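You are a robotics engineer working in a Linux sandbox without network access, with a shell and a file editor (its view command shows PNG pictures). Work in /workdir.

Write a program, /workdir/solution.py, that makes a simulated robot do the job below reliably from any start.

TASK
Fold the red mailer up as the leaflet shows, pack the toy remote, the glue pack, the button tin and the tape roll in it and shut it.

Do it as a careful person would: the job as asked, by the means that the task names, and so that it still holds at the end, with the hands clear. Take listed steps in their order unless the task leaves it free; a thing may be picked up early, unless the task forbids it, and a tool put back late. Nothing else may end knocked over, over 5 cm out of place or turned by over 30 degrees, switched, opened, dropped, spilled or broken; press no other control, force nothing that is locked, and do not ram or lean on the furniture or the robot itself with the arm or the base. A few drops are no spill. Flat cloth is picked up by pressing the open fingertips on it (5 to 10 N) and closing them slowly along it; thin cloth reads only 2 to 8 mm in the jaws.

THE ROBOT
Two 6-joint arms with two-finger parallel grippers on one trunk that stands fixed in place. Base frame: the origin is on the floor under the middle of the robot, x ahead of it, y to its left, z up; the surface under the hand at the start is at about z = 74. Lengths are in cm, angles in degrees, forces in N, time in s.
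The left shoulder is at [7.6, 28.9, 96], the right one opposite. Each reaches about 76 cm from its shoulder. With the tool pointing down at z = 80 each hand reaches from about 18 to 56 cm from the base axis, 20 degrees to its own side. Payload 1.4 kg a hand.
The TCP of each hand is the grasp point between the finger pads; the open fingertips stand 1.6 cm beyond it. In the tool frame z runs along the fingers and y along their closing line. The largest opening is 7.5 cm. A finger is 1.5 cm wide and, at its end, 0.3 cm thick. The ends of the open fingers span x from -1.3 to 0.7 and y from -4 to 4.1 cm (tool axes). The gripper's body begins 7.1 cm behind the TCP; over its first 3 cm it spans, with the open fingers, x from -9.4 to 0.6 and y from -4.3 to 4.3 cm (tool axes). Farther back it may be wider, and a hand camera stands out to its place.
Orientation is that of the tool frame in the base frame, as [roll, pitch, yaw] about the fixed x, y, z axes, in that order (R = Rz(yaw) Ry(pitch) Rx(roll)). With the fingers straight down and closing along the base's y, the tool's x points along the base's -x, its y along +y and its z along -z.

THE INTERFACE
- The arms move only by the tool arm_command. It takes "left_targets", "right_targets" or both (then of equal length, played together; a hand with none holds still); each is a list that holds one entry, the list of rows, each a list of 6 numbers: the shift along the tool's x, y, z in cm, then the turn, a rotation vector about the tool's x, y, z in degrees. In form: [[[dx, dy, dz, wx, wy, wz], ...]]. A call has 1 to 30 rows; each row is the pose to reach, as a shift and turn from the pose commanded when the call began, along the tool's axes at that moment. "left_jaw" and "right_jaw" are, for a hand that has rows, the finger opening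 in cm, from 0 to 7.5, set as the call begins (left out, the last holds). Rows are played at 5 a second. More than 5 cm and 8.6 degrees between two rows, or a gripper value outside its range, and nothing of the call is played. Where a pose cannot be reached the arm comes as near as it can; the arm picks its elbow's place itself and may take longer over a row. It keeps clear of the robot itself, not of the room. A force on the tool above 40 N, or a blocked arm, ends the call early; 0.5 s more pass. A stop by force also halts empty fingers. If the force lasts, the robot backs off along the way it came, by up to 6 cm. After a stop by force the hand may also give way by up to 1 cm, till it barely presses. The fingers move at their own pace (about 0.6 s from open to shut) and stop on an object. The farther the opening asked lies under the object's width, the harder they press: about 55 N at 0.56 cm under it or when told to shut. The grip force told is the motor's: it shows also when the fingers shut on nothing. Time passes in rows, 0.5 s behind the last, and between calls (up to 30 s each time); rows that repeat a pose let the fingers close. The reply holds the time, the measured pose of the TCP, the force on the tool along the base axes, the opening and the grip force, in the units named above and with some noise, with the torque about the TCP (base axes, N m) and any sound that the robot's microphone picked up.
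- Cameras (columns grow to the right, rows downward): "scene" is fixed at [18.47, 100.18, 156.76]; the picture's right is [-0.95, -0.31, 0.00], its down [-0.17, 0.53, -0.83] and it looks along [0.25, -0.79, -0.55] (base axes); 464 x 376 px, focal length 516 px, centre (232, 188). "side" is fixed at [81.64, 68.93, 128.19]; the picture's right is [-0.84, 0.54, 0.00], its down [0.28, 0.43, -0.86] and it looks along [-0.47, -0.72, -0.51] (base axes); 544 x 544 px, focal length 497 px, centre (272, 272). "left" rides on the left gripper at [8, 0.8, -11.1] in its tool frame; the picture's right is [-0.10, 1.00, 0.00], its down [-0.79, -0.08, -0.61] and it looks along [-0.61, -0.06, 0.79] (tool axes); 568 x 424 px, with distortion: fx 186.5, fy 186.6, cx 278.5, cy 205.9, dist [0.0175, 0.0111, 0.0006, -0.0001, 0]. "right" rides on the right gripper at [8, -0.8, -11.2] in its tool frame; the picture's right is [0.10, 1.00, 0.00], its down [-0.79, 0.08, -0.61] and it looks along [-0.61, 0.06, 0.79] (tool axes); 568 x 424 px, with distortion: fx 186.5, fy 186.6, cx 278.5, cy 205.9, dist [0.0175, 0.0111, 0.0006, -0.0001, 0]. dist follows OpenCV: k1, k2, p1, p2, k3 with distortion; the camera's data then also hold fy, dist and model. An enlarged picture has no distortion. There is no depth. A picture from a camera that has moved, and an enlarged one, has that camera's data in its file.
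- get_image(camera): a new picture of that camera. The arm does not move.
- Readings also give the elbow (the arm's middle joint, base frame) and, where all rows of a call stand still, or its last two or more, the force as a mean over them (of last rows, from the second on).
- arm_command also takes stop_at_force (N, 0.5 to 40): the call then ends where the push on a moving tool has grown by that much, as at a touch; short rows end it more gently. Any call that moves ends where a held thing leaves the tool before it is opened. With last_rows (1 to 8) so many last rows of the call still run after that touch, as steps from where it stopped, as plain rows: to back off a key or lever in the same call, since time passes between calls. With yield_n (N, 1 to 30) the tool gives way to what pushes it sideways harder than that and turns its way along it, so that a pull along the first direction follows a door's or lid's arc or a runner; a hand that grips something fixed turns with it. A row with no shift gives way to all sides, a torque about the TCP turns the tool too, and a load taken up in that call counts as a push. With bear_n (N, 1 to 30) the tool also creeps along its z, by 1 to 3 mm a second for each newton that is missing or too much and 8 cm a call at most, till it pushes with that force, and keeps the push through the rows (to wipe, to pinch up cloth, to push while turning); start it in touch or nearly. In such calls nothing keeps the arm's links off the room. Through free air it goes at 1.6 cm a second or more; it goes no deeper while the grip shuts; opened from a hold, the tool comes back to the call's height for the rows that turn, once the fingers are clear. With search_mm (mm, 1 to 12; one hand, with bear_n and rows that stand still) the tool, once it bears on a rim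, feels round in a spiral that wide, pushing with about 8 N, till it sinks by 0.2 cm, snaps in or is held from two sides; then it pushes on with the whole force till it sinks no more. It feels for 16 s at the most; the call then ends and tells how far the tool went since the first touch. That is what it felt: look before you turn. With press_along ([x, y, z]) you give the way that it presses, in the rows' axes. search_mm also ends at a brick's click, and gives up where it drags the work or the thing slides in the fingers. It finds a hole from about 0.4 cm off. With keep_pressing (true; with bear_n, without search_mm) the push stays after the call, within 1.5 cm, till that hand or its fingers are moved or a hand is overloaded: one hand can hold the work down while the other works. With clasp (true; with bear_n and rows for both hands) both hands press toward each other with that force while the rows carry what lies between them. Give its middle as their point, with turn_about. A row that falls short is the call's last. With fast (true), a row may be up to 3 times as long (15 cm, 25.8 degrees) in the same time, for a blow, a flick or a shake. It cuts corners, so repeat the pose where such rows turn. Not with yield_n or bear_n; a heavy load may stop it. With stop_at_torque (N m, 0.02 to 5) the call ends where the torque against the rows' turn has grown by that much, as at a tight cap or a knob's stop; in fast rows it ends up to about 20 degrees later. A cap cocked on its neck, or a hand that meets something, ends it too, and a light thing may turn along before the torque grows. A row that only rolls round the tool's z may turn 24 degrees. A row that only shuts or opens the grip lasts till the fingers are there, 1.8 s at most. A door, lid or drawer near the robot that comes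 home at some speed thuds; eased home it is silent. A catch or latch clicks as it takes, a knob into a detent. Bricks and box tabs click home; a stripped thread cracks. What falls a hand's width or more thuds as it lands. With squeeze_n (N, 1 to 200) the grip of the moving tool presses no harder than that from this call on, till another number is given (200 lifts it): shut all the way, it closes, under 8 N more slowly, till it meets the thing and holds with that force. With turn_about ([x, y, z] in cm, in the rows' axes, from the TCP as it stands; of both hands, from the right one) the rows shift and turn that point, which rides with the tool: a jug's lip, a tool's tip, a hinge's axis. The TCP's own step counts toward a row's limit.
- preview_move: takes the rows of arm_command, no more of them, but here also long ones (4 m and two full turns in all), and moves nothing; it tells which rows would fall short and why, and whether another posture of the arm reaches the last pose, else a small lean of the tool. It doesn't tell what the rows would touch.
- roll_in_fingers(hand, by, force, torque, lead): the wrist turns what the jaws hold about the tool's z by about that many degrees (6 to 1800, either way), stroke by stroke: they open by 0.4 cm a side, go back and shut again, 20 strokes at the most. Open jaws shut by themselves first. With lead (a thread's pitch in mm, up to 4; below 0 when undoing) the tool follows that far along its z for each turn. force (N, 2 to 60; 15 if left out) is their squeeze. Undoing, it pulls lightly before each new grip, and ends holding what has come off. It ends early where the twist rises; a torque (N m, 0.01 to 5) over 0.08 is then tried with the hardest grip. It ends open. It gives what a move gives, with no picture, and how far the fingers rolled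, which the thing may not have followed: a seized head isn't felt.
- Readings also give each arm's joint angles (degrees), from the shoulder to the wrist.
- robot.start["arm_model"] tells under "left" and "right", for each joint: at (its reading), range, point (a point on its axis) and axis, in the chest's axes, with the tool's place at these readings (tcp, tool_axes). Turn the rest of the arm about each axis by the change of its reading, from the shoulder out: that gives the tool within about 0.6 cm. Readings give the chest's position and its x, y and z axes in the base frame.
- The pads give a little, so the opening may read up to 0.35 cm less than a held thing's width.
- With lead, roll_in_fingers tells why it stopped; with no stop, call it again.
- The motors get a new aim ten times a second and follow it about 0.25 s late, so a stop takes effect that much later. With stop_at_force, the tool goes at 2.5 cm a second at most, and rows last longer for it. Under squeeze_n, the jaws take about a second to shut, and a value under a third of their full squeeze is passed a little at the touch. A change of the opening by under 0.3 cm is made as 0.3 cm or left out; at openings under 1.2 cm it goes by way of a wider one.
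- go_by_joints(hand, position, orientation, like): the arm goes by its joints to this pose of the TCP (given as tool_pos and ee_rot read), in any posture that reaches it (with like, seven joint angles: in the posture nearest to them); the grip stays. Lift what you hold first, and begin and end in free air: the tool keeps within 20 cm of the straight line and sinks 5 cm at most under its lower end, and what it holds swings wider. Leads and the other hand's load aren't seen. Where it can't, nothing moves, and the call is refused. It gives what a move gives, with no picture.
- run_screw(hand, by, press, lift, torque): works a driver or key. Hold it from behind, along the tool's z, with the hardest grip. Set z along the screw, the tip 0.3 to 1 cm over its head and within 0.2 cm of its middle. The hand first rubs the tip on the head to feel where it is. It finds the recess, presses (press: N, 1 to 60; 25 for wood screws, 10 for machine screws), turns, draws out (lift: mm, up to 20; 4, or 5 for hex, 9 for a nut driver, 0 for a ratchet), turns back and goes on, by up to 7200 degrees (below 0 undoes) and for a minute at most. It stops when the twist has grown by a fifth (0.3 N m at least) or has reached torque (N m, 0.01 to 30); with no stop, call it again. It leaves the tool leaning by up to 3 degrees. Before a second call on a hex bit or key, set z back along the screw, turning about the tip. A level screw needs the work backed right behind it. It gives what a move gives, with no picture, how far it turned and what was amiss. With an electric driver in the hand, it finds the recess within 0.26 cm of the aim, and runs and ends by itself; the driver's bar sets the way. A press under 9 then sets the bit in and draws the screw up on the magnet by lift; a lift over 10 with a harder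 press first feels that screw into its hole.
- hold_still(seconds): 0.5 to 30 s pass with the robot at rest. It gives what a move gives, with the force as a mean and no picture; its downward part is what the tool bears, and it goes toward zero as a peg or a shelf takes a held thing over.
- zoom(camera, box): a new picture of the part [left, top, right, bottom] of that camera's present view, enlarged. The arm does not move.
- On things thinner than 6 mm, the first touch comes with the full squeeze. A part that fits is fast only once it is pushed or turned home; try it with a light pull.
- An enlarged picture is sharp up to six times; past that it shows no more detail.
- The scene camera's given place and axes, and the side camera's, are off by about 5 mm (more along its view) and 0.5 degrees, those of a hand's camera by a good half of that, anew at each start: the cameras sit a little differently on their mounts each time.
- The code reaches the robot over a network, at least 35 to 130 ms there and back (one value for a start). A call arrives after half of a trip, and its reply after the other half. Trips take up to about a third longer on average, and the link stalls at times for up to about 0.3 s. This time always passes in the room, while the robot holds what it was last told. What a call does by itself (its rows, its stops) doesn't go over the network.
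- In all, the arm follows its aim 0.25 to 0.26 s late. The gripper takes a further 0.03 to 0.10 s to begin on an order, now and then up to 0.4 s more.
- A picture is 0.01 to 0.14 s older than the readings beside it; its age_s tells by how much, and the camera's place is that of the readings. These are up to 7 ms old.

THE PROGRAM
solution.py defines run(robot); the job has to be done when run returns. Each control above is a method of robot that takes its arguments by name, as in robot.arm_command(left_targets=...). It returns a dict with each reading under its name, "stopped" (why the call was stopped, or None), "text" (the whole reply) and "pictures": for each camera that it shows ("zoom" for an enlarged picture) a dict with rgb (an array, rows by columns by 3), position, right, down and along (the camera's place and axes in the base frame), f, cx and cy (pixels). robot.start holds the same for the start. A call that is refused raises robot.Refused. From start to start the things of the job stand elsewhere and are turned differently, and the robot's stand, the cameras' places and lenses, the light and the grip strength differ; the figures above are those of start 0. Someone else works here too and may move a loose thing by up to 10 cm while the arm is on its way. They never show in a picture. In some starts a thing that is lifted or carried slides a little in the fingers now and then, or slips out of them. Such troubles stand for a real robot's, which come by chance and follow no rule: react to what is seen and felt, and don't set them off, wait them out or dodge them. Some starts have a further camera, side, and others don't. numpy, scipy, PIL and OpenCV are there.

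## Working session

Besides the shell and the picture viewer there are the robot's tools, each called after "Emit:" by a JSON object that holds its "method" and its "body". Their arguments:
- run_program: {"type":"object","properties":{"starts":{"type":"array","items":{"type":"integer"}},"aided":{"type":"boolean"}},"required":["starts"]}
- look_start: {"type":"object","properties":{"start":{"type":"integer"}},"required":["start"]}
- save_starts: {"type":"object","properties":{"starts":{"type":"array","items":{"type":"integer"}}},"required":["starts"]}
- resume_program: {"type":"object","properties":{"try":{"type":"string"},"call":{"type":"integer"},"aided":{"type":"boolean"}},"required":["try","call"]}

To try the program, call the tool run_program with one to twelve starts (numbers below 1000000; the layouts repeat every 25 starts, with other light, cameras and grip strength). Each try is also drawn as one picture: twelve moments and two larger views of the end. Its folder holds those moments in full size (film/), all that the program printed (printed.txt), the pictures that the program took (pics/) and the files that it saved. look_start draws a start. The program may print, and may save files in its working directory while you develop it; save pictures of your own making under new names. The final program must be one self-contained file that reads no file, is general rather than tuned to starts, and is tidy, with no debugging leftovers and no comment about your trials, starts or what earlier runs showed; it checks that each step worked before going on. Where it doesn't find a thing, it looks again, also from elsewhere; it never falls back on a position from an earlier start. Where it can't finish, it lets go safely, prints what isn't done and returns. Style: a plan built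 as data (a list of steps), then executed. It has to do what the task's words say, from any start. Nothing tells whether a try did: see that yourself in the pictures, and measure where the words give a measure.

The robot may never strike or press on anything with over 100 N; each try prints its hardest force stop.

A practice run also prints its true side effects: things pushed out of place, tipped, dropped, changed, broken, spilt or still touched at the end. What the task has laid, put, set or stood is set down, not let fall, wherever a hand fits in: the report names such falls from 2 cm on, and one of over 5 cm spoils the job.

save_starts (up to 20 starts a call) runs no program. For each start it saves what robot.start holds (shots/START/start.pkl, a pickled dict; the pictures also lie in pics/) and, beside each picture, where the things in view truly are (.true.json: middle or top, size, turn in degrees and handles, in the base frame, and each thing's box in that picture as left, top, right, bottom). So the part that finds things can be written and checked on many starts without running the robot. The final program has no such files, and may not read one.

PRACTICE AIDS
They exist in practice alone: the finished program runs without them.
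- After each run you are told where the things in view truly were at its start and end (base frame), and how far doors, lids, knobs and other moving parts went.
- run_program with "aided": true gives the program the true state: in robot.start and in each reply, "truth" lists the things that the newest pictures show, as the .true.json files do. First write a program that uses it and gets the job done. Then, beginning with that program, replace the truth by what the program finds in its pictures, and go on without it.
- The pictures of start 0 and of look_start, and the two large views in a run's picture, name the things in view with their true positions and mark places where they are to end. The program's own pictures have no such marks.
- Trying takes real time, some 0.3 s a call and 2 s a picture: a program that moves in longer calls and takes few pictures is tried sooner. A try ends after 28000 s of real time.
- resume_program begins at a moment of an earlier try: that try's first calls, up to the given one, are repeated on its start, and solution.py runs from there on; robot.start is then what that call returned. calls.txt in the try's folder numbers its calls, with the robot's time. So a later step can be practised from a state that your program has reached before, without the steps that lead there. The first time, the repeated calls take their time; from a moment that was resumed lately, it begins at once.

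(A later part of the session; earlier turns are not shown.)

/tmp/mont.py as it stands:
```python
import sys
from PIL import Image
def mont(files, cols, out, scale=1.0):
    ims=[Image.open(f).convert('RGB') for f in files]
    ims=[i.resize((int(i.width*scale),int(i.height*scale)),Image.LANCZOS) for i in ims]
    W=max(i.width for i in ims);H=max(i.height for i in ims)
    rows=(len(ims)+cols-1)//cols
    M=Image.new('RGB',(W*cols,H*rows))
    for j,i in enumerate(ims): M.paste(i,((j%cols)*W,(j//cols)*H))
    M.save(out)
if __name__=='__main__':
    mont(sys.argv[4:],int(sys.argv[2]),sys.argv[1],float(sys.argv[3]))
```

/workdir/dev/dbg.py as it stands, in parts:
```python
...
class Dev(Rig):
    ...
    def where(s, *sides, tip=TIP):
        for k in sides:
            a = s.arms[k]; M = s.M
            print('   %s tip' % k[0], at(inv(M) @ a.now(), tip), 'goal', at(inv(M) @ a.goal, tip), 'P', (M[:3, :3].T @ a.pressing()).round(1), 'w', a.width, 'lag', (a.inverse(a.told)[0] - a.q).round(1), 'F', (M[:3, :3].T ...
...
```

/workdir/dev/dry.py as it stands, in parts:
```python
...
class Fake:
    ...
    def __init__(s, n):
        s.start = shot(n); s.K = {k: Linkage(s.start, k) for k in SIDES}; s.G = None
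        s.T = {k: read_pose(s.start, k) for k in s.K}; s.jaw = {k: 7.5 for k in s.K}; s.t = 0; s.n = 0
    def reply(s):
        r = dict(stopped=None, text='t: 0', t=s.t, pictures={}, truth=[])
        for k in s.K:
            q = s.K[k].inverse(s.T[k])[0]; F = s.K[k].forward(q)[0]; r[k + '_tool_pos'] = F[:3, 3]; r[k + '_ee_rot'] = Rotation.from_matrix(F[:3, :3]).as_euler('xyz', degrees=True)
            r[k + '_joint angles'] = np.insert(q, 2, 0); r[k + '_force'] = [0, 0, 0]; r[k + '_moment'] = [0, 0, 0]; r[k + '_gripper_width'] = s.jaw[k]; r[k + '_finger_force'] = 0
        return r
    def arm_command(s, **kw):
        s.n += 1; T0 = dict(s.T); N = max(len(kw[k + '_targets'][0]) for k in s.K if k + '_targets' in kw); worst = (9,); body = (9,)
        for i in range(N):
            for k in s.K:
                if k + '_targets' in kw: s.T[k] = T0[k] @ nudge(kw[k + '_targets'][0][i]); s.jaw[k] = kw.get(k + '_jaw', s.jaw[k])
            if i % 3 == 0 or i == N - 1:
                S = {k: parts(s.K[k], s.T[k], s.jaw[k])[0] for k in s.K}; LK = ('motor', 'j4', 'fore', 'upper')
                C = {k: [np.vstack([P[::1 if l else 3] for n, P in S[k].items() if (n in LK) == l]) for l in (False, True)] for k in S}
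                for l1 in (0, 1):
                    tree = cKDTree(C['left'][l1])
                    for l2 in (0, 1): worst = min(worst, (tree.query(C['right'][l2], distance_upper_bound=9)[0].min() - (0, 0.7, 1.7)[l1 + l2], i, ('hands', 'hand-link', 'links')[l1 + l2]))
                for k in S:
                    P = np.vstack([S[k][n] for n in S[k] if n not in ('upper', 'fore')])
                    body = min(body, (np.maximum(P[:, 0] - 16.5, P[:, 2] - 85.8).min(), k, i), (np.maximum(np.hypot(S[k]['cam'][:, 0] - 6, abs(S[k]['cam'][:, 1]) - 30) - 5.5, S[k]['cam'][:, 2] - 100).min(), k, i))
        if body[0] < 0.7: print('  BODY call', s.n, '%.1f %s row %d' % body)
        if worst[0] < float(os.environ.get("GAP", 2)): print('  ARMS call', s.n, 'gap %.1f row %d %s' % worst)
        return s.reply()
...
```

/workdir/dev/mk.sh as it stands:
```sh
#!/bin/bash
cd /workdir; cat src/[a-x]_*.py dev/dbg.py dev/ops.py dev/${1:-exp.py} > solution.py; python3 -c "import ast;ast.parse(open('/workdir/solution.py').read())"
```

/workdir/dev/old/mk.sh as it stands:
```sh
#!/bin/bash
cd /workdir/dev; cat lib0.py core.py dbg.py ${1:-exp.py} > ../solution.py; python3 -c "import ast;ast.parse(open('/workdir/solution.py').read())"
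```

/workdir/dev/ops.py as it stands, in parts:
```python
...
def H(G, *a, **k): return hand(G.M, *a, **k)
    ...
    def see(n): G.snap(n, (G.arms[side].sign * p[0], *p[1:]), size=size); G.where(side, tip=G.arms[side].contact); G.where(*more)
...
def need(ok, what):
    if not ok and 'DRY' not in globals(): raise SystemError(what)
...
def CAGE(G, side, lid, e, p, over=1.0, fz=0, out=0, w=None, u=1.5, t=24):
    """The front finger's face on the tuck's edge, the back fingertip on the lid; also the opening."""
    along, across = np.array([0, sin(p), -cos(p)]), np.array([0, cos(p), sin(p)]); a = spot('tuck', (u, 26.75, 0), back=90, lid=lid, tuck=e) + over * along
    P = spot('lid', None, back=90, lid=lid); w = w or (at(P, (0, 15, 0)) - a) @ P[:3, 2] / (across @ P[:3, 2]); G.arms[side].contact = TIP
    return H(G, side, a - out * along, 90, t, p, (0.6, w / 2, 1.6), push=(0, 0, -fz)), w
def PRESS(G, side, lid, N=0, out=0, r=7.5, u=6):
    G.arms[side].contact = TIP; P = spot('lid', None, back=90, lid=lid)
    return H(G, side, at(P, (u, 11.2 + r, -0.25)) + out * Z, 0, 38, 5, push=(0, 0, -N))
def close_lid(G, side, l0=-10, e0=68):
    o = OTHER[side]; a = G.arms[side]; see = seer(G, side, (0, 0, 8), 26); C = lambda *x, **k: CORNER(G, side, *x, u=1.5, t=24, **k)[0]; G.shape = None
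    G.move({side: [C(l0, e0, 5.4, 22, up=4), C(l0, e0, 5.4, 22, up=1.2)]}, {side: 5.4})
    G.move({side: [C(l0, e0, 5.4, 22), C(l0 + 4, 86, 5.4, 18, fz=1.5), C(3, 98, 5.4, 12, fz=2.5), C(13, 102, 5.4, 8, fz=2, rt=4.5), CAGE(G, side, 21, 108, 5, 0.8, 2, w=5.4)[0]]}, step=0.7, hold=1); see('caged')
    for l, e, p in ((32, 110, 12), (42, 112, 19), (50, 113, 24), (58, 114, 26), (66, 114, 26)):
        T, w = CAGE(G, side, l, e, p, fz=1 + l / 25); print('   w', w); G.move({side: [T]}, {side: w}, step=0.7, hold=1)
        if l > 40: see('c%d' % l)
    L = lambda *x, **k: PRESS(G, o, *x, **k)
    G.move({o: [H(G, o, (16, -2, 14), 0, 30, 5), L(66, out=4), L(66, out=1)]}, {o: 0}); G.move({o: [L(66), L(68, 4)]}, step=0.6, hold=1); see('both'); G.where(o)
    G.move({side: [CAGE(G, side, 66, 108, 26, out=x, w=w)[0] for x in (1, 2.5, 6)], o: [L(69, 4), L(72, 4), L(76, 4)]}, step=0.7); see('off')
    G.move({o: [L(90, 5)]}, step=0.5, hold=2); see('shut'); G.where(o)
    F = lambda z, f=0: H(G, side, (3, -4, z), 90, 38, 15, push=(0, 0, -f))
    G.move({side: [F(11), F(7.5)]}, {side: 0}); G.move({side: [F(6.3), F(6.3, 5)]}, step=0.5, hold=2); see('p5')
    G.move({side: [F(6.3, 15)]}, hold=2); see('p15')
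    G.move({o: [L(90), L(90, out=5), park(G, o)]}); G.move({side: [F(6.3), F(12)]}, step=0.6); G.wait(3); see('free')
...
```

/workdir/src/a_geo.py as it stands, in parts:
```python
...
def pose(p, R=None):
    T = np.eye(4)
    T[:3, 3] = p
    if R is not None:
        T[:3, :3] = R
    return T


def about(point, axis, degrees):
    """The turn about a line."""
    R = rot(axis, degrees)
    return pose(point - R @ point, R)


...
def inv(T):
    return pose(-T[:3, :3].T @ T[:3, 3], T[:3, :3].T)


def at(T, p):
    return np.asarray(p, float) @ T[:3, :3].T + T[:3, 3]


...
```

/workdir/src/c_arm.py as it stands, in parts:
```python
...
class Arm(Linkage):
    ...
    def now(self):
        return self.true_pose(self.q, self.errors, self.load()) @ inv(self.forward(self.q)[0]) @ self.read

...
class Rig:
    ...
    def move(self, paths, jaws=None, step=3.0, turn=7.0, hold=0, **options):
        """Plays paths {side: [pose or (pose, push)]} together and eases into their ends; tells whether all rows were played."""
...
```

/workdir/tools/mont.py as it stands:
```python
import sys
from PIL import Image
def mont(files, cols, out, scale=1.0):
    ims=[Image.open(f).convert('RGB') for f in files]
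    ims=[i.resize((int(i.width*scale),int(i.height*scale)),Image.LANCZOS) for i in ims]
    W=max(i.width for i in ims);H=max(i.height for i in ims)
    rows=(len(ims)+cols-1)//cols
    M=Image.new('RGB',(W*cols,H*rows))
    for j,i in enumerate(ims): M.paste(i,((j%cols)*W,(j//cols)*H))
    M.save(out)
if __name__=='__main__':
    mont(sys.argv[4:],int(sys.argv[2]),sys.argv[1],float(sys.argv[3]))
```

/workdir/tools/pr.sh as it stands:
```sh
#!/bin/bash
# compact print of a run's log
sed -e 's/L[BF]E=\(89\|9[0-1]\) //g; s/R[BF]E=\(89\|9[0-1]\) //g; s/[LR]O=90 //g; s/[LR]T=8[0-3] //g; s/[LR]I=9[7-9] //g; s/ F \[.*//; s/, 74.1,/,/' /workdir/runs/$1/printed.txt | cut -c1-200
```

Emit:
{"method": "resume_program", "body": {"try": "062_start9", "call": 310, "aided": true}}

```text
start 9: the program ran to its end; ended at 610 s after 34 calls; force stops 0; side effects: mailer lid is still touched; mailer flap is still touched; glue pack does not stay where it was left; toy remote does not stay where it was left; tape roll does not stay where it was left; mailer does not stay where it was left; picture: runs/064_start9/film.png
truly, at the start (base frame, cm): red mailer middle [42.2, 4.6, 74.1], turned -92.0 degrees; toy remote middle [46.3, 36.3, 75.7], turned -5.0 degrees; red mailer inside top [42.6, 4.6, 74.3], turned -92.0 degrees; glue pack middle [49.2, -38.2, 75.8], turned -130.0 degrees; button tin middle [39.8, -32.4, 75.8], turned -122.0 degrees; tape roll middle [33.4, 37.8, 75.7], turned 83.0 degrees; red mailer right front ear middle [33.6, -8.0, 74.1], turned to -0.0 degrees (shut 90.0, open 0.0); red mailer right wall top middle [41.7, -12.4, 74.1], turned to 0.0 degrees (shut 90.0, open 0.0); red mailer right outer wall middle [41.8, -9.2, 74.1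], turned to -0.0 degrees (shut 90.0, open 0.0); red mailer right inner wall middle [41.5, -15.6, 74.1], turned to 0.0 degrees (shut 90.0, open 0.0); red mailer left front ear middle [34.5, 17.7, 74.1], turned to -0.0 degrees (shut 90.0, open 0.0); red mailer front wall middle [34.0, 4.9, 74.1], turned to -0.0 degrees (shut 90.0, open 0.0); red mailer right back ear middle [50.0, -8.6, 74.1], turned to 0.0 degrees (shut 90.0, open 0.0); red mailer left outer wall middle [42.7, 18.3, 74.1], turned to -0.0 degrees (shut 90.0, open 0.0); red mailer left wall top middle [42.8, 21.6, 74.1], turned to 0.0 degrees (shut 90.0, open 0.0); red mailer left inner wall middle [42.9, 24.7, 74.1], turned to 0.0 degrees (shut 90.0, open 0.0)
truly, at the end (base frame, cm): red mailer middle [35.1, -16.3, 81.5], turned -171.0 degrees; toy remote middle [37.2, -19.3, 81.3], turned -170.0 degrees; red mailer inside top [35.2, -16.8, 81.6], turned -171.0 degrees; glue pack middle [38.1, -14.6, 81.8], turned -165.0 degrees; button tin middle [33.6, -15.3, 83.6], turned 144.0 degrees; tape roll middle [42.7, -13.7, 80.0], turned 11.0 degrees; red mailer tuck flap middle [42.4, -22.8, 97.6], turned to 33.5 degrees (shut 90.0, open 0.0); red mailer lid middle [39.8, -23.2, 90.6], turned to 0.6 degrees (shut 90.0, open 0.0); red mailer left lid wing middle [48.1, -19.8, 87.7], turned to 101.6 degrees (shut 90.0, open 0.0); red mailer right lid wing middle [31.0, -22.6, 94.4], turned to 99.9 degrees (shut 90.0, open 0.0); red mailer back wall middle [36.7, -22.1, 83.2], turned to 89.9 degrees (shut 90.0, open 0.0); red mailer left wall top middle [47.0, -15.6, 83.1], turned to 82.2 degrees (shut 90.0, open 0.0); red mailer right wall top middle [27.6, -18.8, 90.6], turned to 80.8 degrees (shut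 90.0, open 0.0); red mailer front wall middle [35.7, -11.5, 85.2], turned to 89.8 degrees (shut 90.0, open 0.0); red mailer right inner wall middle [26.9, -18.3, 88.0], turned to 98.4 degrees (shut 90.0, open 0.0); red mailer left outer wall middle [46.2, -15.1, 80.3], turned to 89.6 degrees (shut 90.0, open 0.0)
truly, parts that move: red mailer right front ear turns from 90 (shut) to 0 (open) degrees: -0 at the start, -0 to -0 on the way, -0 at the end; red mailer right wall top turns from 90 (shut) to 0 (open) degrees: 0 at the start, 0 to 80.8 on the way, 80.8 at the end; red mailer right outer wall turns from 90 (shut) to 0 (open) degrees: -0 at the start, -0 to 89.6 on the way, 89.6 at the end; red mailer right inner wall turns from 90 (shut) to 0 (open) degrees: 0 at the start, 0 to 98.5 on the way, 98.4 at the end; red mailer left front ear turns from 90 (shut) to 0 (open) degrees: -0 at the start, -0 to 89.6 on the way, 89.5 at the end; red mailer front wall turns from 90 (shut) to 0 (open) degrees: -0 at the start, -0 to 89.8 on the way, 89.8 at the end; red mailer right back ear turns from 90 (shut) to 0 (open) degrees: 0 at the start, 0 to 89.5 on the way, 89.5 at the end; red mailer left outer wall turns from 90 (shut) to 0 (open) degrees: -0 at the start, -0 to 90.1 on the way, 89.6 at the end
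6  1.2  1.6 -0.4 -0.2] F [ 0.9 -0.7  8. ]
   w 7.172702681062231
  [323 c66] front=90 back=91 lid=26 tuck=92 LT=82 LW=102 RO=90 RT=81 RI=98 RW=100 (38.7, 2.6, 74.2, -81.0, 0)
   r tip [1.2  0.02 7.24] goal [ 0.95 -0.76  6.02] P [-1.9  1.  -7.5] w 7.2 lag [-0.3  3.4  1.   2.6 -2.3  0.5] F [ 0.2 -4.1 11.1]
  [326 both] front=90 back=91 lid=32 tuck=86 LFE=90 LO=90 LT=82 LI=97 LW=102 RW=100 (40.5, 0.5, 74.1, -80.0, 0)
   r tip [1.8  0.86 6.86] goal [ 0.95 -0.76  6.02] P [-0.9 -3.7 -2.1] w 7.2 lag [ 0.4  2.4  1.   4.1 -3.3  1.1] F [ 1.  -0.7  5.9]
   l tip [-6.98 -2.05  7.64] goal [-6.   -1.4   9.13] P [-0.7  0.1  0.7] w 0.0 lag [ 0.2  1.   0.3 -0.5  0.8  0.3] F [-0.3  0.7  1.5]
  [328 off] front=90 back=91 lid=16 tuck=68 LFE=90 LO=90 LT=82 LI=97 LW=102 RW=100 (37.5, 0.2, 74.9, -79.0, 8)
   r tip [ 1.26 -3.83 11.21] goal [ 0.95 -3.92 11.46] P [-0.  -1.   1.6] w 7.2 lag [ 0.5 -1.6 -0.5  0.9  0.1  0.6] F [-0.3  1.8 -3.7]
  [330 shut] front=90 back=91 lid=17 tuck=68 LFE=90 LO=90 LT=82 LI=97 LW=102 RW=100 (35.9, 0.1, 74.1, -79.0, 0)
   r tip [ 1.21 -3.84 11.25] goal [ 0.95 -3.92 11.46] P [-0.1 -0.8  1.2] w 7.2 lag [ 0.5 -1.5 -0.5  0.8  0.1  0.6] F [ 1.   1.4 -2.3]
   l tip [-7.17 -2.65  5.04] goal [-6.   -2.1   6.35] P [ 0.3 -0.  -1.3] w 0.0 lag [ 0.5  1.5  0.5 -0.6  1.3  0.2] F [-1.6 -0.1  4.2]
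  !! call 332 stopped in row 6 (right hand): the arm was blocked; the commanded pose is now the measured one
  [333 p5] back=87 lid=-2 tuck=90 LFE=90 LBE=90 LO=90 LT=82 LI=97 LW=102 RW=100 (35.4, -1.3, 74.9, -76.0, 3)
   r tip [ 2.17  2.69 12.98] goal [ 1.98  3.42 14.07] P [ 0.7 -1.1  2.3] w 3.56 lag [ 0.   0.   0.  -0.   0.1  0. ] F [-1.2 -0.7  1.9]
  !! call 334 stopped in row 11 (right hand): the arm was blocked; the commanded pose is now the measured one
  [335 p15] front=90 back=88 tuck=90 LFE=90 LO=90 LT=82 LI=97 LW=102 RW=100 (35.4, -1.4, 75.1, -76.0, 5)
   r tip [ 2.12  2.69 12.9 ] goal [ 1.68  3.7  14.6 ] P [ 0.4 -0.3  1.3] w 3.56 lag [-0.   0.  -0.   0.1  0.1  0.1] F [ 0.3 -2.6  2.1]
  [339 free] front=90 back=90 lid=12 tuck=53 LT=82 LI=97 LW=102 RT=81 RI=98 RW=100 (35.8, -1.1, 75.2, -79.0, 6)
   r tip [ 2.96 -1.75 13.66] goal [ 3. -4. 12.] P [-0.8 -2.3 -0.6] w 3.49 lag [ 0.1 -0.5  0.3  2.7 -2.6  2.8] F [-0.  -0.2  2.7]
== mark shut call 340
  [343 end] front=90 back=90 lid=1 tuck=34 LT=82 LI=97 LW=102 RT=81 RI=98 RW=100 (35.1, -16.3, 81.5, -171.0, 24)
  [344 end] front=90 back=90 lid=1 tuck=34 LT=82 LI=97 LW=102 RT=81 RI=98 RW=100 (35.1, -16.3, 81.5, -171.0, 24)
```

```bash
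cd /workdir; tools/pr.sh 064_start9 | head -16; python3 tools/mont.py /tmp/m.png 3 0.75 runs/064_start9/s31*.png runs/064_start9/s32[136]*.png
```

```text
  [314 caged] front=90 back=91 lid=21 tuck=109 LW=102 RW=100 (39.6, 2.7, -81.0, 0)
   r tip [ 0.86 -0.16 12.36] goal [ 0.95  0.34 12.33] P [-0.2  1.1 -3.1] w 5.44 lag [ 0.3  1.7  1.5 -1.4  0.3  0.1]
   w 5.658192435277518
   w 5.76533201188073
  [317 c42] front=90 back=91 lid=18 tuck=70 LW=102 RW=100 (37.7, 2.3, -82.0, 0)
   r tip [ 1.22 -0.9   9.3 ] goal [ 0.95 -1.    9.45] P [-0.3 -0.3 -2.1] w 5.65 lag [ 0.5 -0.7  1.4  0.5  0.2  0.9]
   w 5.922541981134832
  [319 c50] front=90 back=91 lid=22 tuck=79 LW=102 RW=100 (37.7, 2.3, -82.0, 0)
   r tip [ 1.17 -1.03  8.47] goal [ 0.95 -1.24  8.38] P [-0.3 -0.3 -2.8] w 5.98 lag [ 0.6 -0.2  1.3  1.2  0.2  0.4]
   w 6.3460323888591095
  [321 c58] front=90 back=91 lid=24 tuck=92 LW=102 RW=100 (37.7, 2.3, -82.0, 0)
   r tip [ 1.18 -0.95  7.64] goal [ 0.95 -1.15  7.2 ] P [-0.9  0.3 -4.5] w 6.41 lag [ 0.4  2.6  1.2  1.6 -0.4 -0.2]
   w 7.172702681062231
  [323 c66] front=90 back=91 lid=26 tuck=92 LW=102 RW=100 (38.7, 2.6, 74.2, -81.0, 0)
   r tip [1.2  0.02 7.24] goal [ 0.95 -0.76  6.02] P [-1.9  1.  -7.5] w 7.2 lag [-0.3  3.4  1.   2.6 -2.3  0.5]
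  [326 both] front=90 back=91 lid=32 tuck=86 LW=102 RW=100 (40.5, 0.5, -80.0, 0)
```

View /tmp/m.png

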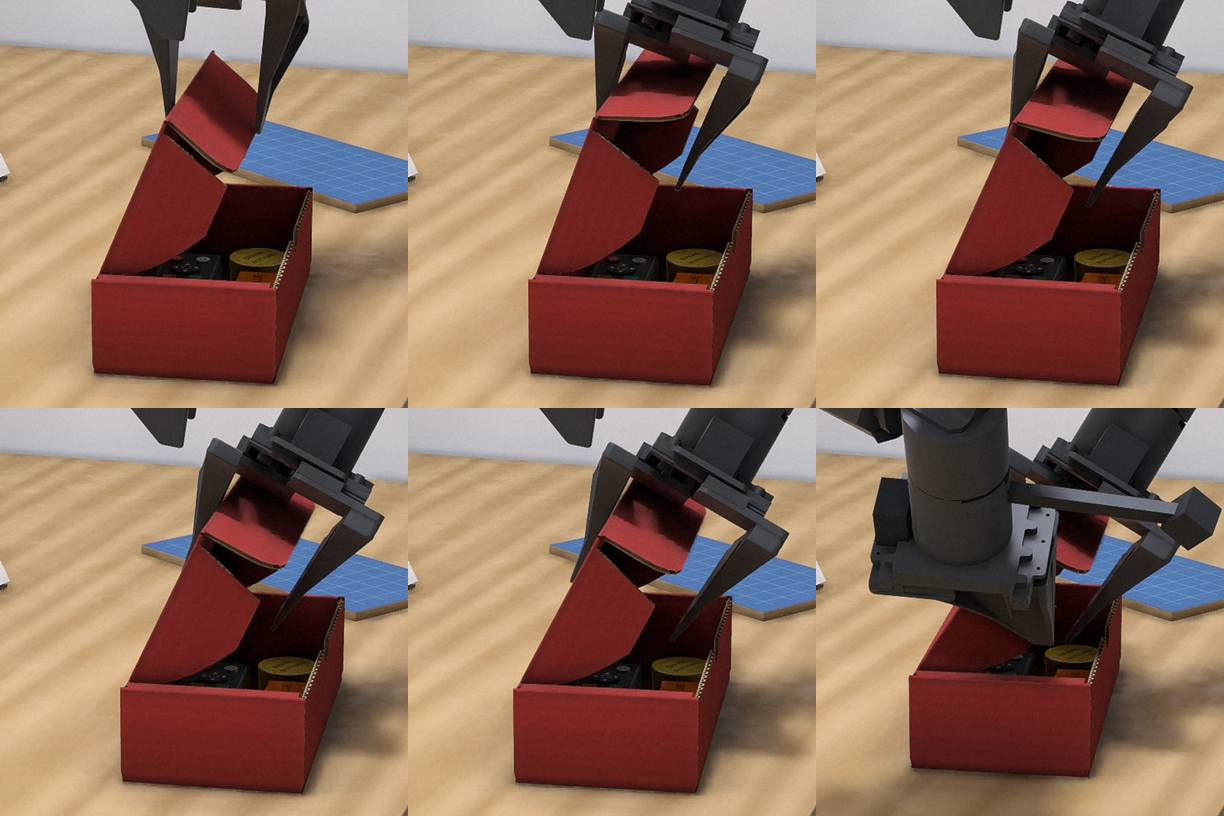

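```bash
cd /workdir; python3 - <<'E'
s=open('dev/ops.py').read()
a=s.index("    for l, e, p in ((32, 110, 12)"); b=s.index("    G.move({o: [L(90, 5)]}")
s=s[:a]+'''    W = lambda l, fz=0, out=0, w=5, al=13: CAGE(G, side, l, 116, l - al, 0.9, fz, out, w)[0]
    G.move({side: [W(21, 1.5, al=15)]}, {side: 0}, hold=4, squeeze_n=25); see('squeezed'); need(4.5 < a.width < 5.5, 'no wedge')
    G.move({side: [W(30, 2), W(40, 2), W(50, 2), W(57, 2), W(63, 3)]}, step=0.8, hold=1); see('carried'); need(4.5 < a.width < 5.5, 'no wedge')
    L = lambda *x, **k: PRESS(G, o, *x, **k)
    G.move({o: [H(G, o, (16, -2, 16), 0, 30, 5), L(60, out=5), L(60, out=1.5)]}, {o: 0}); G.move({o: [L(60), L(64, 5)]}, step=0.6, hold=1); see('both'); G.where(o)
    G.move({side: [W(63, 0, 0.3, 5.6), W(63, 0, 1, 5.6), W(63, 0, 2.5, 5.6), W(63, 0, 6, 5.6)], o: [L(66, 5), L(70, 5), L(75, 5), L(80, 5)]}, {side: 5.6}, step=0.6, squeeze_n=200); see('off')
'''+s[b:]
s=s.replace("5.4, 22","5.3, 22").replace("5.4, 18","5.3, 18").replace("5.4, 12","5.3, 12").replace("5.4, 8,","5.3, 8,").replace("w=5.4)[0]]}, step=0.7, hold=1)","w=5.3)[0]]}, step=0.7)").replace("{side: 5.4})","{side: 5.3})")
open('dev/ops.py','w').write(s)
E
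bash dev/mk.sh; GAP=3 BOX=0.4 python3 dev/dry.py 9 | grep -E "IK|ARMS|Error|BODY|TABLE|BOX|mark|grip|^   w" | grep -v floor | head -30
```

```text
== mark shut call 335
```

Emit:
{"method": "resume_program", "body": {"try": "062_start9", "call": 310, "aided": true}}

```text
start 9: the program crashed; ended at 556 s after 6 calls; force stops 0; side effects: mailer lid is still touched; mailer flap is still touched; picture: runs/065_start9/film.png
truly, at the start (base frame, cm): red mailer middle [42.2, 4.6, 74.1], turned -92.0 degrees; toy remote middle [46.3, 36.3, 75.7], turned -5.0 degrees; red mailer inside top [42.6, 4.6, 74.3], turned -92.0 degrees; glue pack middle [49.2, -38.2, 75.8], turned -130.0 degrees; button tin middle [39.8, -32.4, 75.8], turned -122.0 degrees; tape roll middle [33.4, 37.8, 75.7], turned 83.0 degrees; red mailer right front ear middle [33.6, -8.0, 74.1], turned to -0.0 degrees (shut 90.0, open 0.0); red mailer right wall top middle [41.7, -12.4, 74.1], turned to 0.0 degrees (shut 90.0, open 0.0); red mailer right outer wall middle [41.8, -9.2, 74.1], turned to -0.0 degrees (shut 90.0, open 0.0); red mailer right inner wall middle [41.5, -15.6, 74.1], turned to 0.0 degrees (shut 90.0, open 0.0); red mailer left front ear middle [34.5, 17.7, 74.1], turned to -0.0 degrees (shut 90.0, open 0.0); red mailer front wall middle [34.0, 4.9, 74.1], turned to -0.0 degrees (shut 90.0, open 0.0); red mailer right back ear middle [50.0, -8.6, 74.1], turned to 0.0 degrees (shut 90.0, open 0.0); red mailer left outer wall middle [42.7, 18.3, 74.1], turned to -0.0 degrees (shut 90.0, open 0.0); red mailer left wall top middle [42.8, 21.6, 74.1], turned to 0.0 degrees (shut 90.0, open 0.0); red mailer left inner wall middle [42.9, 24.7, 74.1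], turned to 0.0 degrees (shut 90.0, open 0.0)
truly, at the end (base frame, cm): red mailer middle [39.8, 2.8, 74.1], turned -81.0 degrees; toy remote middle [41.8, 3.0, 75.2], turned -79.0 degrees; red mailer inside top [40.2, 2.8, 74.3], turned -81.0 degrees; glue pack middle [37.0, 2.0, 75.3], turned -80.0 degrees; button tin middle [38.3, -3.9, 75.3], turned -110.0 degrees; tape roll middle [36.3, 8.3, 75.2], turned 77.0 degrees; red mailer tuck flap middle [38.1, 2.5, 86.5], turned to 116.1 degrees (shut 90.0, open 0.0); red mailer lid middle [42.2, 3.2, 84.3], turned to 32.1 degrees (shut 90.0, open 0.0); red mailer right lid wing middle [41.9, -6.3, 83.2], turned to 100.1 degrees (shut 90.0, open 0.0); red mailer right wall top middle [41.5, -7.6, 80.0], turned to 80.7 degrees (shut 90.0, open 0.0); red mailer front wall middle [34.5, 1.9, 77.0], turned to 89.7 degrees (shut 90.0, open 0.0); red mailer left lid wing middle [38.9, 12.0, 83.2], turned to 101.7 degrees (shut 90.0, open 0.0); red mailer back wall middle [45.1, 3.7, 77.1], turned to 91.2 degrees (shut 90.0, open 0.0); red mailer right inner wall middle [41.5, -7.2, 77.2], turned to 98.5 degrees (shut 90.0, open 0.0); red mailer right outer wall middle [41.6, -7.9, 77.1], turned to 89.6 degrees (shut 90.0, open 0.0); red mailer left wall top middle [38.1, 13.2, 80.0], turned to 81.8 degrees (shut 90.0, open 0.0)
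truly, parts that move: red mailer right front ear turns from 90 (shut) to 0 (open) degrees: -0 at the start, -0 to -0 on the way, -0 at the end; red mailer right wall top turns from 90 (shut) to 0 (open) degrees: 0 at the start, 0 to 80.7 on the way, 80.7 at the end; red mailer right outer wall turns from 90 (shut) to 0 (open) degrees: -0 at the start, -0 to 89.6 on the way, 89.6 at the end; red mailer right inner wall turns from 90 (shut) to 0 (open) degrees: 0 at the start, 0 to 98.5 on the way, 98.5 at the end; red mailer left front ear turns from 90 (shut) to 0 (open) degrees: -0 at the start, -0 to 89.5 on the way, 89.5 at the end; red mailer front wall turns from 90 (shut) to 0 (open) degrees: -0 at the start, -0 to 89.7 on the way, 89.7 at the end; red mailer right back ear turns from 90 (shut) to 0 (open) degrees: 0 at the start, 0 to 0 on the way, 0 at the end; red mailer left outer wall turns from 90 (shut) to 0 (open) degrees: -0 at the start, -0 to 89.6 on the way, 89.6 at the end
  [314 caged] front=90 back=91 lid=23 tuck=110 LT=82 LW=102 RO=90 RT=81 RI=98 RW=100 (39.6, 2.7, 74.1, -81.0, 0)
   r tip [ 0.94 -0.32 12.36] goal [ 0.95  0.29 12.32] P [-0.   0.9 -2.2] w 5.33 lag [ 0.3  2.   1.  -1.3  0.2  0.3] F [1.1 0.  4.6]
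  [316 squeezed] front=90 back=91 lid=32 tuck=116 LT=82 LW=102 RO=90 RT=81 RI=98 RW=100 (39.8, 2.8, 74.1, -81.0, 0)
   r tip [ 0.97 -0.34 12.04] goal [ 0.95  0.63 11.72] P [-0.7  1.9 -3.5] w 3.67 lag [ 0.1  2.   1.5 -2.6  1.6 -0.6] F [ 1.  -1.6  7.3]
Traceback (most recent call last):
  File "solution.py", line 686, in run
    close_lid(G, 'right'); G.mark('shut'); G.move({'right': [H(G, 'right', (0, -4, 22), 90, 26, 15), park(G, 'right', 20)]}); G.wait(10); G.snap('end', size=30); peek(G, 'right', 'end', (0, 0, 6), 30)
    ~~~~~~~~~^^^^^^^^^^^^
  File "solution.py", line 619, in close_lid
    G.move({side: [W(21, 1.5, al=15)]}, {side: 0}, hold=4, squeeze_n=25); see('squeezed'); need(4.5 < a.width < 5.5, 'no wedge')
                                                                                           ~~~~^^^^^^^^^^^^^^^^^^^^^^^^^^^^^^^^^
  File "solution.py", line 471, in need
    if not ok and 'DRY' not in globals(): raise SystemError(what)
                                          ^^^^^^^^^^^^^^^^^^^^^^^
SystemError: no wedge
```

```bash
cd /workdir; python3 - <<'E'
s=open('dev/ops.py').read()
a=s.index("    W = lambda l, fz=0, out=0, w=5"); b=s.index("    G.move({o: [L(90, 5)]}")
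s=s[:a]+'''    G.move({side: [CAGE(G, side, 22, 112, 3, 0.6, 1.5, w=5)[0]]}, {side: 0}, hold=4, squeeze_n=25); see('squeezed'); need(2.4 < a.width < 5.5, 'no wedge')
    T = a.now(); w = a.width; _, v, z = at(inv(G.M) @ T, (0, -a.sign * w / 2, 1.6)); l0 = math.degrees(math.atan2(5.4 - v, z - 5.95)) + 1; print('   lid', l0, w)
    W = lambda l, fz=0, out=0: (G.M @ about(np.array([0, 5.4, 5.95]), X, l - l0) @ inv(G.M) @ T @ pose([0, 0, -out]), np.r_[0, 0, -fz, 0, 0, 0])
    end = np.interp(w, (3.6, 4.9), (70, 64))
    G.move({side: [W(l, 2) for l in np.linspace(l0, end, 6)]}, step=0.8, hold=1); see('carried'); need(a.width > w - 0.8, 'no wedge')
    L = lambda *x, **k: PRESS(G, o, *x, **k)
    G.move({o: [H(G, o, (16, -2, 16), 0, 30, 5), L(end - 3, out=5), L(end - 3, out=1.5)]}, {o: 0}); G.move({o: [L(end - 2), L(end + 1, 4)]}, step=0.6, hold=1); see('both'); G.where(o)
    G.move({side: [W(end, 0, x) for x in (0.3, 1, 2.5, 6)], o: [L(end + d, 5) for d in (2, 5, 9, 13)]}, {side: a.width + 0.8}, step=0.6, squeeze_n=200); see('off')
'''+s[b:]
open('dev/ops.py','w').write(s)
s=open('dev/dry.py').read()
s=s.replace("r[k + '_gripper_width'] = s.jaw[k]","r[k + '_gripper_width'] = s.jaw[k] or s.held")
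s=s.replace("s.t = 0; s.n = 0","s.t = 0; s.n = 0; s.held = 0").replace("s.n += 1; T0 = dict(s.T);","s.n += 1; s.held = {25: 3.7, 200: 0}.get(kw.get('squeeze_n'), s.held); T0 = dict(s.T);")
open('dev/dry.py','w').write(s)
E
bash dev/mk.sh; GAP=3 BOX=0.4 python3 dev/dry.py 9 | grep -E "IK|ARMS|Error|BODY|TABLE|BOX|mark|grip|^   lid" | grep -v floor | head -30
```

```text
   lid 36.2933029209506 3.7
== mark shut call 335
```

Emit:
{"method": "resume_program", "body": {"try": "062_start9", "call": 310, "aided": true}}

```text
start 9: the program crashed; ended at 561 s after 9 calls; force stops 0; side effects: mailer lid is still touched; picture: runs/066_start9/film.png
truly, at the start (base frame, cm): red mailer middle [42.2, 4.6, 74.1], turned -92.0 degrees; toy remote middle [46.3, 36.3, 75.7], turned -5.0 degrees; red mailer inside top [42.6, 4.6, 74.3], turned -92.0 degrees; glue pack middle [49.2, -38.2, 75.8], turned -130.0 degrees; button tin middle [39.8, -32.4, 75.8], turned -122.0 degrees; tape roll middle [33.4, 37.8, 75.7], turned 83.0 degrees; red mailer right front ear middle [33.6, -8.0, 74.1], turned to -0.0 degrees (shut 90.0, open 0.0); red mailer right wall top middle [41.7, -12.4, 74.1], turned to 0.0 degrees (shut 90.0, open 0.0); red mailer right outer wall middle [41.8, -9.2, 74.1], turned to -0.0 degrees (shut 90.0, open 0.0); red mailer right inner wall middle [41.5, -15.6, 74.1], turned to 0.0 degrees (shut 90.0, open 0.0); red mailer left front ear middle [34.5, 17.7, 74.1], turned to -0.0 degrees (shut 90.0, open 0.0); red mailer front wall middle [34.0, 4.9, 74.1], turned to -0.0 degrees (shut 90.0, open 0.0); red mailer right back ear middle [50.0, -8.6, 74.1], turned to 0.0 degrees (shut 90.0, open 0.0); red mailer left outer wall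 middle [42.7, 18.3, 74.1], turned to -0.0 degrees (shut 90.0, open 0.0); red mailer left wall top middle [42.8, 21.6, 74.1], turned to 0.0 degrees (shut 90.0, open 0.0); red mailer left inner wall middle [42.9, 24.7, 74.1], turned to 0.0 degrees (shut 90.0, open 0.0)
truly, at the end (base frame, cm): red mailer middle [41.6, 3.3, 74.1], turned -79.0 degrees; toy remote middle [43.4, 3.6, 75.2], turned -78.0 degrees; red mailer inside top [42.0, 3.4, 74.3], turned -79.0 degrees; glue pack middle [38.5, 2.4, 75.3], turned -78.0 degrees; button tin middle [40.0, -3.5, 75.3], turned -109.0 degrees; tape roll middle [37.6, 8.7, 75.2], turned 79.0 degrees; red mailer tuck flap middle [36.7, 2.3, 79.0], turned to 97.9 degrees (shut 90.0, open 0.0); red mailer front wall middle [36.3, 2.3, 77.0], turned to 89.7 degrees (shut 90.0, open 0.0); red mailer lid middle [41.8, 3.4, 80.7], turned to 80.3 degrees (shut 90.0, open 0.0); red mailer right lid wing middle [43.2, -5.9, 78.7], turned to 100.0 degrees (shut 90.0, open 0.0); red mailer right front ear middle [40.7, -7.6, 76.9], turned to 89.5 degrees (shut 90.0, open 0.0); red mailer right wall top middle [43.7, -7.0, 80.0], turned to 80.7 degrees (shut 90.0, open 0.0); red mailer right inner wall middle [43.6, -6.6, 77.2], turned to 98.5 degrees (shut 90.0, open 0.0); red mailer right outer wall middle [43.8, -7.3, 77.1], turned to 89.6 degrees (shut 90.0, open 0.0); red mailer back wall middle [46.9, 4.4, 77.1], turned to 90.9 degrees (shut 90.0, open 0.0); red mailer left lid wing middle [39.6, 12.4, 78.7], turned to 101.6 degrees (shut 90.0, open 0.0)
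truly, parts that move: red mailer right front ear turns from 90 (shut) to 0 (open) degrees: -0 at the start, -0 to 89.5 on the way, 89.5 at the end; red mailer right wall top turns from 90 (shut) to 0 (open) degrees: 0 at the start, 0 to 80.7 on the way, 80.7 at the end; red mailer right outer wall turns from 90 (shut) to 0 (open) degrees: -0 at the start, -0 to 89.6 on the way, 89.6 at the end; red mailer right inner wall turns from 90 (shut) to 0 (open) degrees: 0 at the start, 0 to 98.5 on the way, 98.5 at the end; red mailer left front ear turns from 90 (shut) to 0 (open) degrees: -0 at the start, -0 to 89.5 on the way, 89.5 at the end; red mailer front wall turns from 90 (shut) to 0 (open) degrees: -0 at the start, -0 to 89.7 on the way, 89.7 at the end; red mailer right back ear turns from 90 (shut) to 0 (open) degrees: 0 at the start, 0 to 0 on the way, 0 at the end; red mailer left outer wall turns from 90 (shut) to 0 (open) degrees: -0 at the start, -0 to 89.6 on the way, 89.6 at the end
  [314 caged] front=90 back=91 lid=23 tuck=110 LT=82 LW=102 RO=90 RT=81 RI=98 RW=100 (39.6, 2.7, 74.1, -81.0, 0)
   r tip [ 0.94 -0.32 12.36] goal [ 0.95  0.29 12.32] P [-0.   0.9 -2.2] w 5.33 lag [ 0.3  2.   1.  -1.3  0.2  0.3] F [1.1 0.  4.6]
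  [316 squeezed] front=90 back=91 lid=30 tuck=116 LT=82 LW=102 RO=90 RT=81 RI=98 RW=100 (39.7, 2.8, 74.1, -80.0, 0)
   r tip [ 1.04 -0.11 12.41] goal [ 0.95  0.23 12.01] P [-0.6  1.  -3.2] w 3.46 lag [-0.3  2.  -0.3 -0.2 -0.2 -0.4] F [ 2.6 -6.   4.1]
   lid 31.093608530618717 3.46
  !! call 317 stopped in row 14 (right hand): the held thing left the tool; the commanded pose is now the measured one
  [319 carried] front=90 back=91 lid=80 tuck=98 LFE=90 LW=102 RO=90 RT=81 RI=98 RW=100 (41.6, 3.3, 74.1, -79.0, 0)
   r tip [ 0.86 -3.13  7.43] goal [ 1.04 -2.95  7.52] P [ 0.4  0.1 -1.7] w 0.0 lag [ 0.3  1.5  1.   0.9  0.7 -0.2] F [-0.2  0.5  5.1]
Traceback (most recent call last):
  File "solution.py", line 688, in run
    close_lid(G, 'right'); G.mark('shut'); G.move({'right': [H(G, 'right', (0, -4, 22), 90, 26, 15), park(G, 'right', 20)]}); G.wait(10); G.snap('end', size=30); peek(G, 'right', 'end', (0, 0, 6), 30)
    ~~~~~~~~~^^^^^^^^^^^^
  File "solution.py", line 622, in close_lid
    G.move({side: [W(l, 2) for l in np.linspace(l0, end, 6)]}, step=0.8, hold=1); see('carried'); need(a.width > w - 0.8, 'no wedge')
                                                                                                  ~~~~^^^^^^^^^^^^^^^^^^^^^^^^^^^^^^^
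  File "solution.py", line 471, in need
    if not ok and 'DRY' not in globals(): raise SystemError(what)
                                          ^^^^^^^^^^^^^^^^^^^^^^^
SystemError: no wedge
```

```bash
cd /workdir; python3 - <<'E'
s=open('dev/ops.py').read()
s=s.replace("CAGE(G, side, 21, 108, 5, 0.8, 2, w=5.3)[0]]}, step=0.7)","CAGE(G, side, 19, 108, 5, 0.8, 1.5, w=5.3)[0], CAGE(G, side, 19, 114, 8, 1.7, 1.5, w=5.3)[0]]}, step=0.7)")
s=s.replace("CAGE(G, side, 22, 112, 3, 0.6, 1.5, w=5)[0]]}, {side: 0}, hold=4, squeeze_n=25)","CAGE(G, side, 19, 116, 8, 1.7, 1.5, w=5)[0]]}, {side: 0}, hold=3, squeeze_n=20)")
s=s.replace("; need(a.width > w - 0.8, 'no wedge')","")
open('dev/ops.py','w').write(s)
E
bash dev/mk.sh
```

```text
(no output)
```

Emit:
{"method": "resume_program", "body": {"try": "062_start9", "call": 310, "aided": true}}

```text
start 9: the program ran to its end; ended at 603 s after 29 calls; force stops 0; side effects: mailer lid is still touched; mailer flap is still touched; picture: runs/067_start9/film.png
truly, at the start (base frame, cm): red mailer middle [42.2, 4.6, 74.1], turned -92.0 degrees; toy remote middle [46.3, 36.3, 75.7], turned -5.0 degrees; red mailer inside top [42.6, 4.6, 74.3], turned -92.0 degrees; glue pack middle [49.2, -38.2, 75.8], turned -130.0 degrees; button tin middle [39.8, -32.4, 75.8], turned -122.0 degrees; tape roll middle [33.4, 37.8, 75.7], turned 83.0 degrees; red mailer right front ear middle [33.6, -8.0, 74.1], turned to -0.0 degrees (shut 90.0, open 0.0); red mailer right wall top middle [41.7, -12.4, 74.1], turned to 0.0 degrees (shut 90.0, open 0.0); red mailer right outer wall middle [41.8, -9.2, 74.1], turned to -0.0 degrees (shut 90.0, open 0.0); red mailer right inner wall middle [41.5, -15.6, 74.1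], turned to 0.0 degrees (shut 90.0, open 0.0); red mailer left front ear middle [34.5, 17.7, 74.1], turned to -0.0 degrees (shut 90.0, open 0.0); red mailer front wall middle [34.0, 4.9, 74.1], turned to -0.0 degrees (shut 90.0, open 0.0); red mailer right back ear middle [50.0, -8.6, 74.1], turned to 0.0 degrees (shut 90.0, open 0.0); red mailer left outer wall middle [42.7, 18.3, 74.1], turned to -0.0 degrees (shut 90.0, open 0.0); red mailer left wall top middle [42.8, 21.6, 74.1], turned to 0.0 degrees (shut 90.0, open 0.0); red mailer left inner wall middle [42.9, 24.7, 74.1], turned to 0.0 degrees (shut 90.0, open 0.0)
truly, at the end (base frame, cm): red mailer middle [40.0, -12.0, 84.9], turned -165.0 degrees; toy remote middle [40.1, -15.2, 83.6], turned -165.0 degrees; red mailer inside top [40.1, -12.4, 84.8], turned -165.0 degrees; glue pack middle [38.9, -13.1, 86.0], turned -165.0 degrees; button tin middle [33.3, -14.0, 87.3], turned 178.0 degrees; tape roll middle [44.6, -11.0, 85.6], turned 15.0 degrees; red mailer tuck flap middle [44.6, -22.1, 98.2], turned to 2.5 degrees (shut 90.0, open 0.0); red mailer lid middle [43.1, -20.7, 90.6], turned to 29.1 degrees (shut 90.0, open 0.0); red mailer right lid wing middle [33.7, -21.1, 92.5], turned to 100.0 degrees (shut 90.0, open 0.0); red mailer right wall top middle [31.5, -18.3, 90.7], turned to 80.7 degrees (shut 90.0, open 0.0); red mailer back wall middle [41.3, -17.9, 83.5], turned to 89.0 degrees (shut 90.0, open 0.0); red mailer left lid wing middle [51.6, -16.4, 89.9], turned to 101.5 degrees (shut 90.0, open 0.0); red mailer front wall middle [40.2, -9.8, 90.6], turned to 89.5 degrees (shut 90.0, open 0.0); red mailer right inner wall middle [31.1, -16.5, 88.6], turned to 98.5 degrees (shut 90.0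, open 0.0); red mailer right outer wall middle [30.4, -16.6, 88.6], turned to 89.6 degrees (shut 90.0, open 0.0); red mailer right front ear middle [30.4, -14.1, 90.5], turned to 89.5 degrees (shut 90.0, open 0.0)
truly, parts that move: red mailer right front ear turns from 90 (shut) to 0 (open) degrees: -0 at the start, -0 to 89.5 on the way, 89.5 at the end; red mailer right wall top turns from 90 (shut) to 0 (open) degrees: 0 at the start, 0 to 80.7 on the way, 80.7 at the end; red mailer right outer wall turns from 90 (shut) to 0 (open) degrees: -0 at the start, -0 to 89.6 on the way, 89.6 at the end; red mailer right inner wall turns from 90 (shut) to 0 (open) degrees: 0 at the start, 0 to 98.5 on the way, 98.5 at the end; red mailer left front ear turns from 90 (shut) to 0 (open) degrees: -0 at the start, -0 to 89.5 on the way, 89.5 at the end; red mailer front wall turns from 90 (shut) to 0 (open) degrees: -0 at the start, -0 to 91.3 on the way, 89.5 at the end; red mailer right back ear turns from 90 (shut) to 0 (open) degrees: 0 at the start, 0 to 89.5 on the way, 89.5 at the end; red mailer left outer wall turns from 90 (shut) to 0 (open) degrees: -0 at the start, -0 to 89.6 on the way, 89.5 at the end
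=90 back=91 lid=6 tuck=104 LW=102 RBE=90 RO=90 RT=81 RI=98 RW=100 (39.2, 2.7, 74.1, -81.0, 0)
   r tip [ 0.88  1.7  11.97] goal [ 0.95  0.97 11.27] P [-0.5 -0.4 -2.5] w 5.04 lag [ 0.5 -0.2  1.5  0.5  0.1  0.1] F [-1.2  5.7  4.2]
   lid 11.693778233448906 5.04
  [318 carried] front=91 back=91 lid=55 tuck=107 LT=82 LW=102 RO=90 RT=81 RI=98 RW=100 (39.5, 2.8, 74.3, -81.0, 2)
   r tip [ 0.87 -1.44  7.42] goal [ 0.88 -1.63  6.7 ] P [-0.8  1.4 -3.3] w 5.04 lag [ 0.3  2.3  0.6  1.7 -0.3  0.5] F [ 0.7 -1.1  8.4]
  [321 both] front=91 back=91 lid=55 tuck=107 LO=90 LT=82 LI=98 LW=102 RT=81 RW=100 (39.5, 2.8, 74.4, -81.0, 2)
   r tip [ 0.87 -1.45  7.42] goal [ 0.88 -1.63  6.7 ] P [-1.   1.9 -3.7] w 5.04 lag [ 0.3  2.2  0.6  2.  -0.5  0.6] F [ 0.9 -0.3  8.2]
   l tip [-5.59 -0.1  10.02] goal [-6.   -1.23  9.48] P [-1.3 -1.3 -3.3] w 0.0 lag [ 0.4  2.3  1.5  2.6  2.6 -0.2] F [-0.1  1.8  6.2]
  [323 off] front=89 back=91 lid=40 tuck=61 LO=90 LT=82 LI=98 LW=102 RT=81 RW=100 (33.5, 0.6, 74.2, -71.0, 0)
   r tip [ 3.17 -6.27  9.52] goal [ 3.34 -6.47  9.26] P [ 0.5 -1.4  0.6] w 5.83 lag [ 0.5 -1.1  0.8  1.3  0.9  0.6] F [-1.   3.2 -4.4]
  [325 shut] front=89 back=91 lid=40 tuck=61 LO=90 LT=82 LI=98 LW=102 RT=81 RW=100 (33.3, 0.6, 74.1, -71.0, 0)
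   r tip [ 3.23 -6.31  9.6 ] goal [ 3.34 -6.47  9.26] P [ 0.1 -0.3  0. ] w 5.83 lag [ 0.4 -0.8  0.6  1.1  0.6  0.5] F [-1.3  2.7 -3.5]
   l tip [-6.49 -1.81  5.74] goal [-6.   -2.1   6.35] P [-0.8 -0.7 -1.6] w 0.0 lag [ 0.3  1.9  1.   1.   1.7 -0.2] F [-0.7  0.7  6.2]
  [328 p5] front=89 back=83 lid=84 tuck=12 LBE=89 LO=90 LT=82 LI=97 LW=102 RW=101 (34.7, -0.2, 80.3, -58.0, 55)
   r tip [ 2.53  0.98 11.92] goal [ 3.  -4.   6.3] P [ -5.9   0.7 -13. ] w 0.9 lag [ 0.6  6.4  3.8  6.9 -3.2  7.9] F [ 5.3 -3.3 22. ]
  [330 p15] front=89 back=83 lid=85 tuck=12 LBE=90 LO=90 LT=82 LI=97 LW=102 RW=103 (34.7, -0.1, 80.3, -58.0, 55)
   r tip [ 2.53  0.8  11.49] goal [ 3.  -4.   6.3] P [ -7.2   4.7 -26.8] w 0.86 lag [ 0.2  8.5  5.3 13.  -0.2  8.7] F [ 5.1 -5.4 28.1]
  [334 free] front=90 back=89 lid=66 tuck=-3 LT=82 LW=102 RO=90 RT=81 RI=98 RW=100 (32.8, 2.1, 80.7, -71.0, 44)
   r tip [ 2.88 -1.54 13.82] goal [ 3. -4. 12.] P [ 0.2 -3.6  0.9] w 0.22 lag [ 0.3 -0.3  0.   3.6 -3.2  2.5] F [ 0.6  1.7 -0.4]
== mark shut call 335
  [338 end] front=90 back=89 lid=29 tuck=2 LW=102 RBE=90 RO=90 RT=81 RI=98 RW=100 (40.0, -12.0, 84.9, -165.0, 42)
  [339 end] front=90 back=89 lid=29 tuck=2 LT=82 LW=102 RO=90 RT=81 RI=98 RW=100 (40.0, -12.0, 84.9, -165.0, 42)
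```

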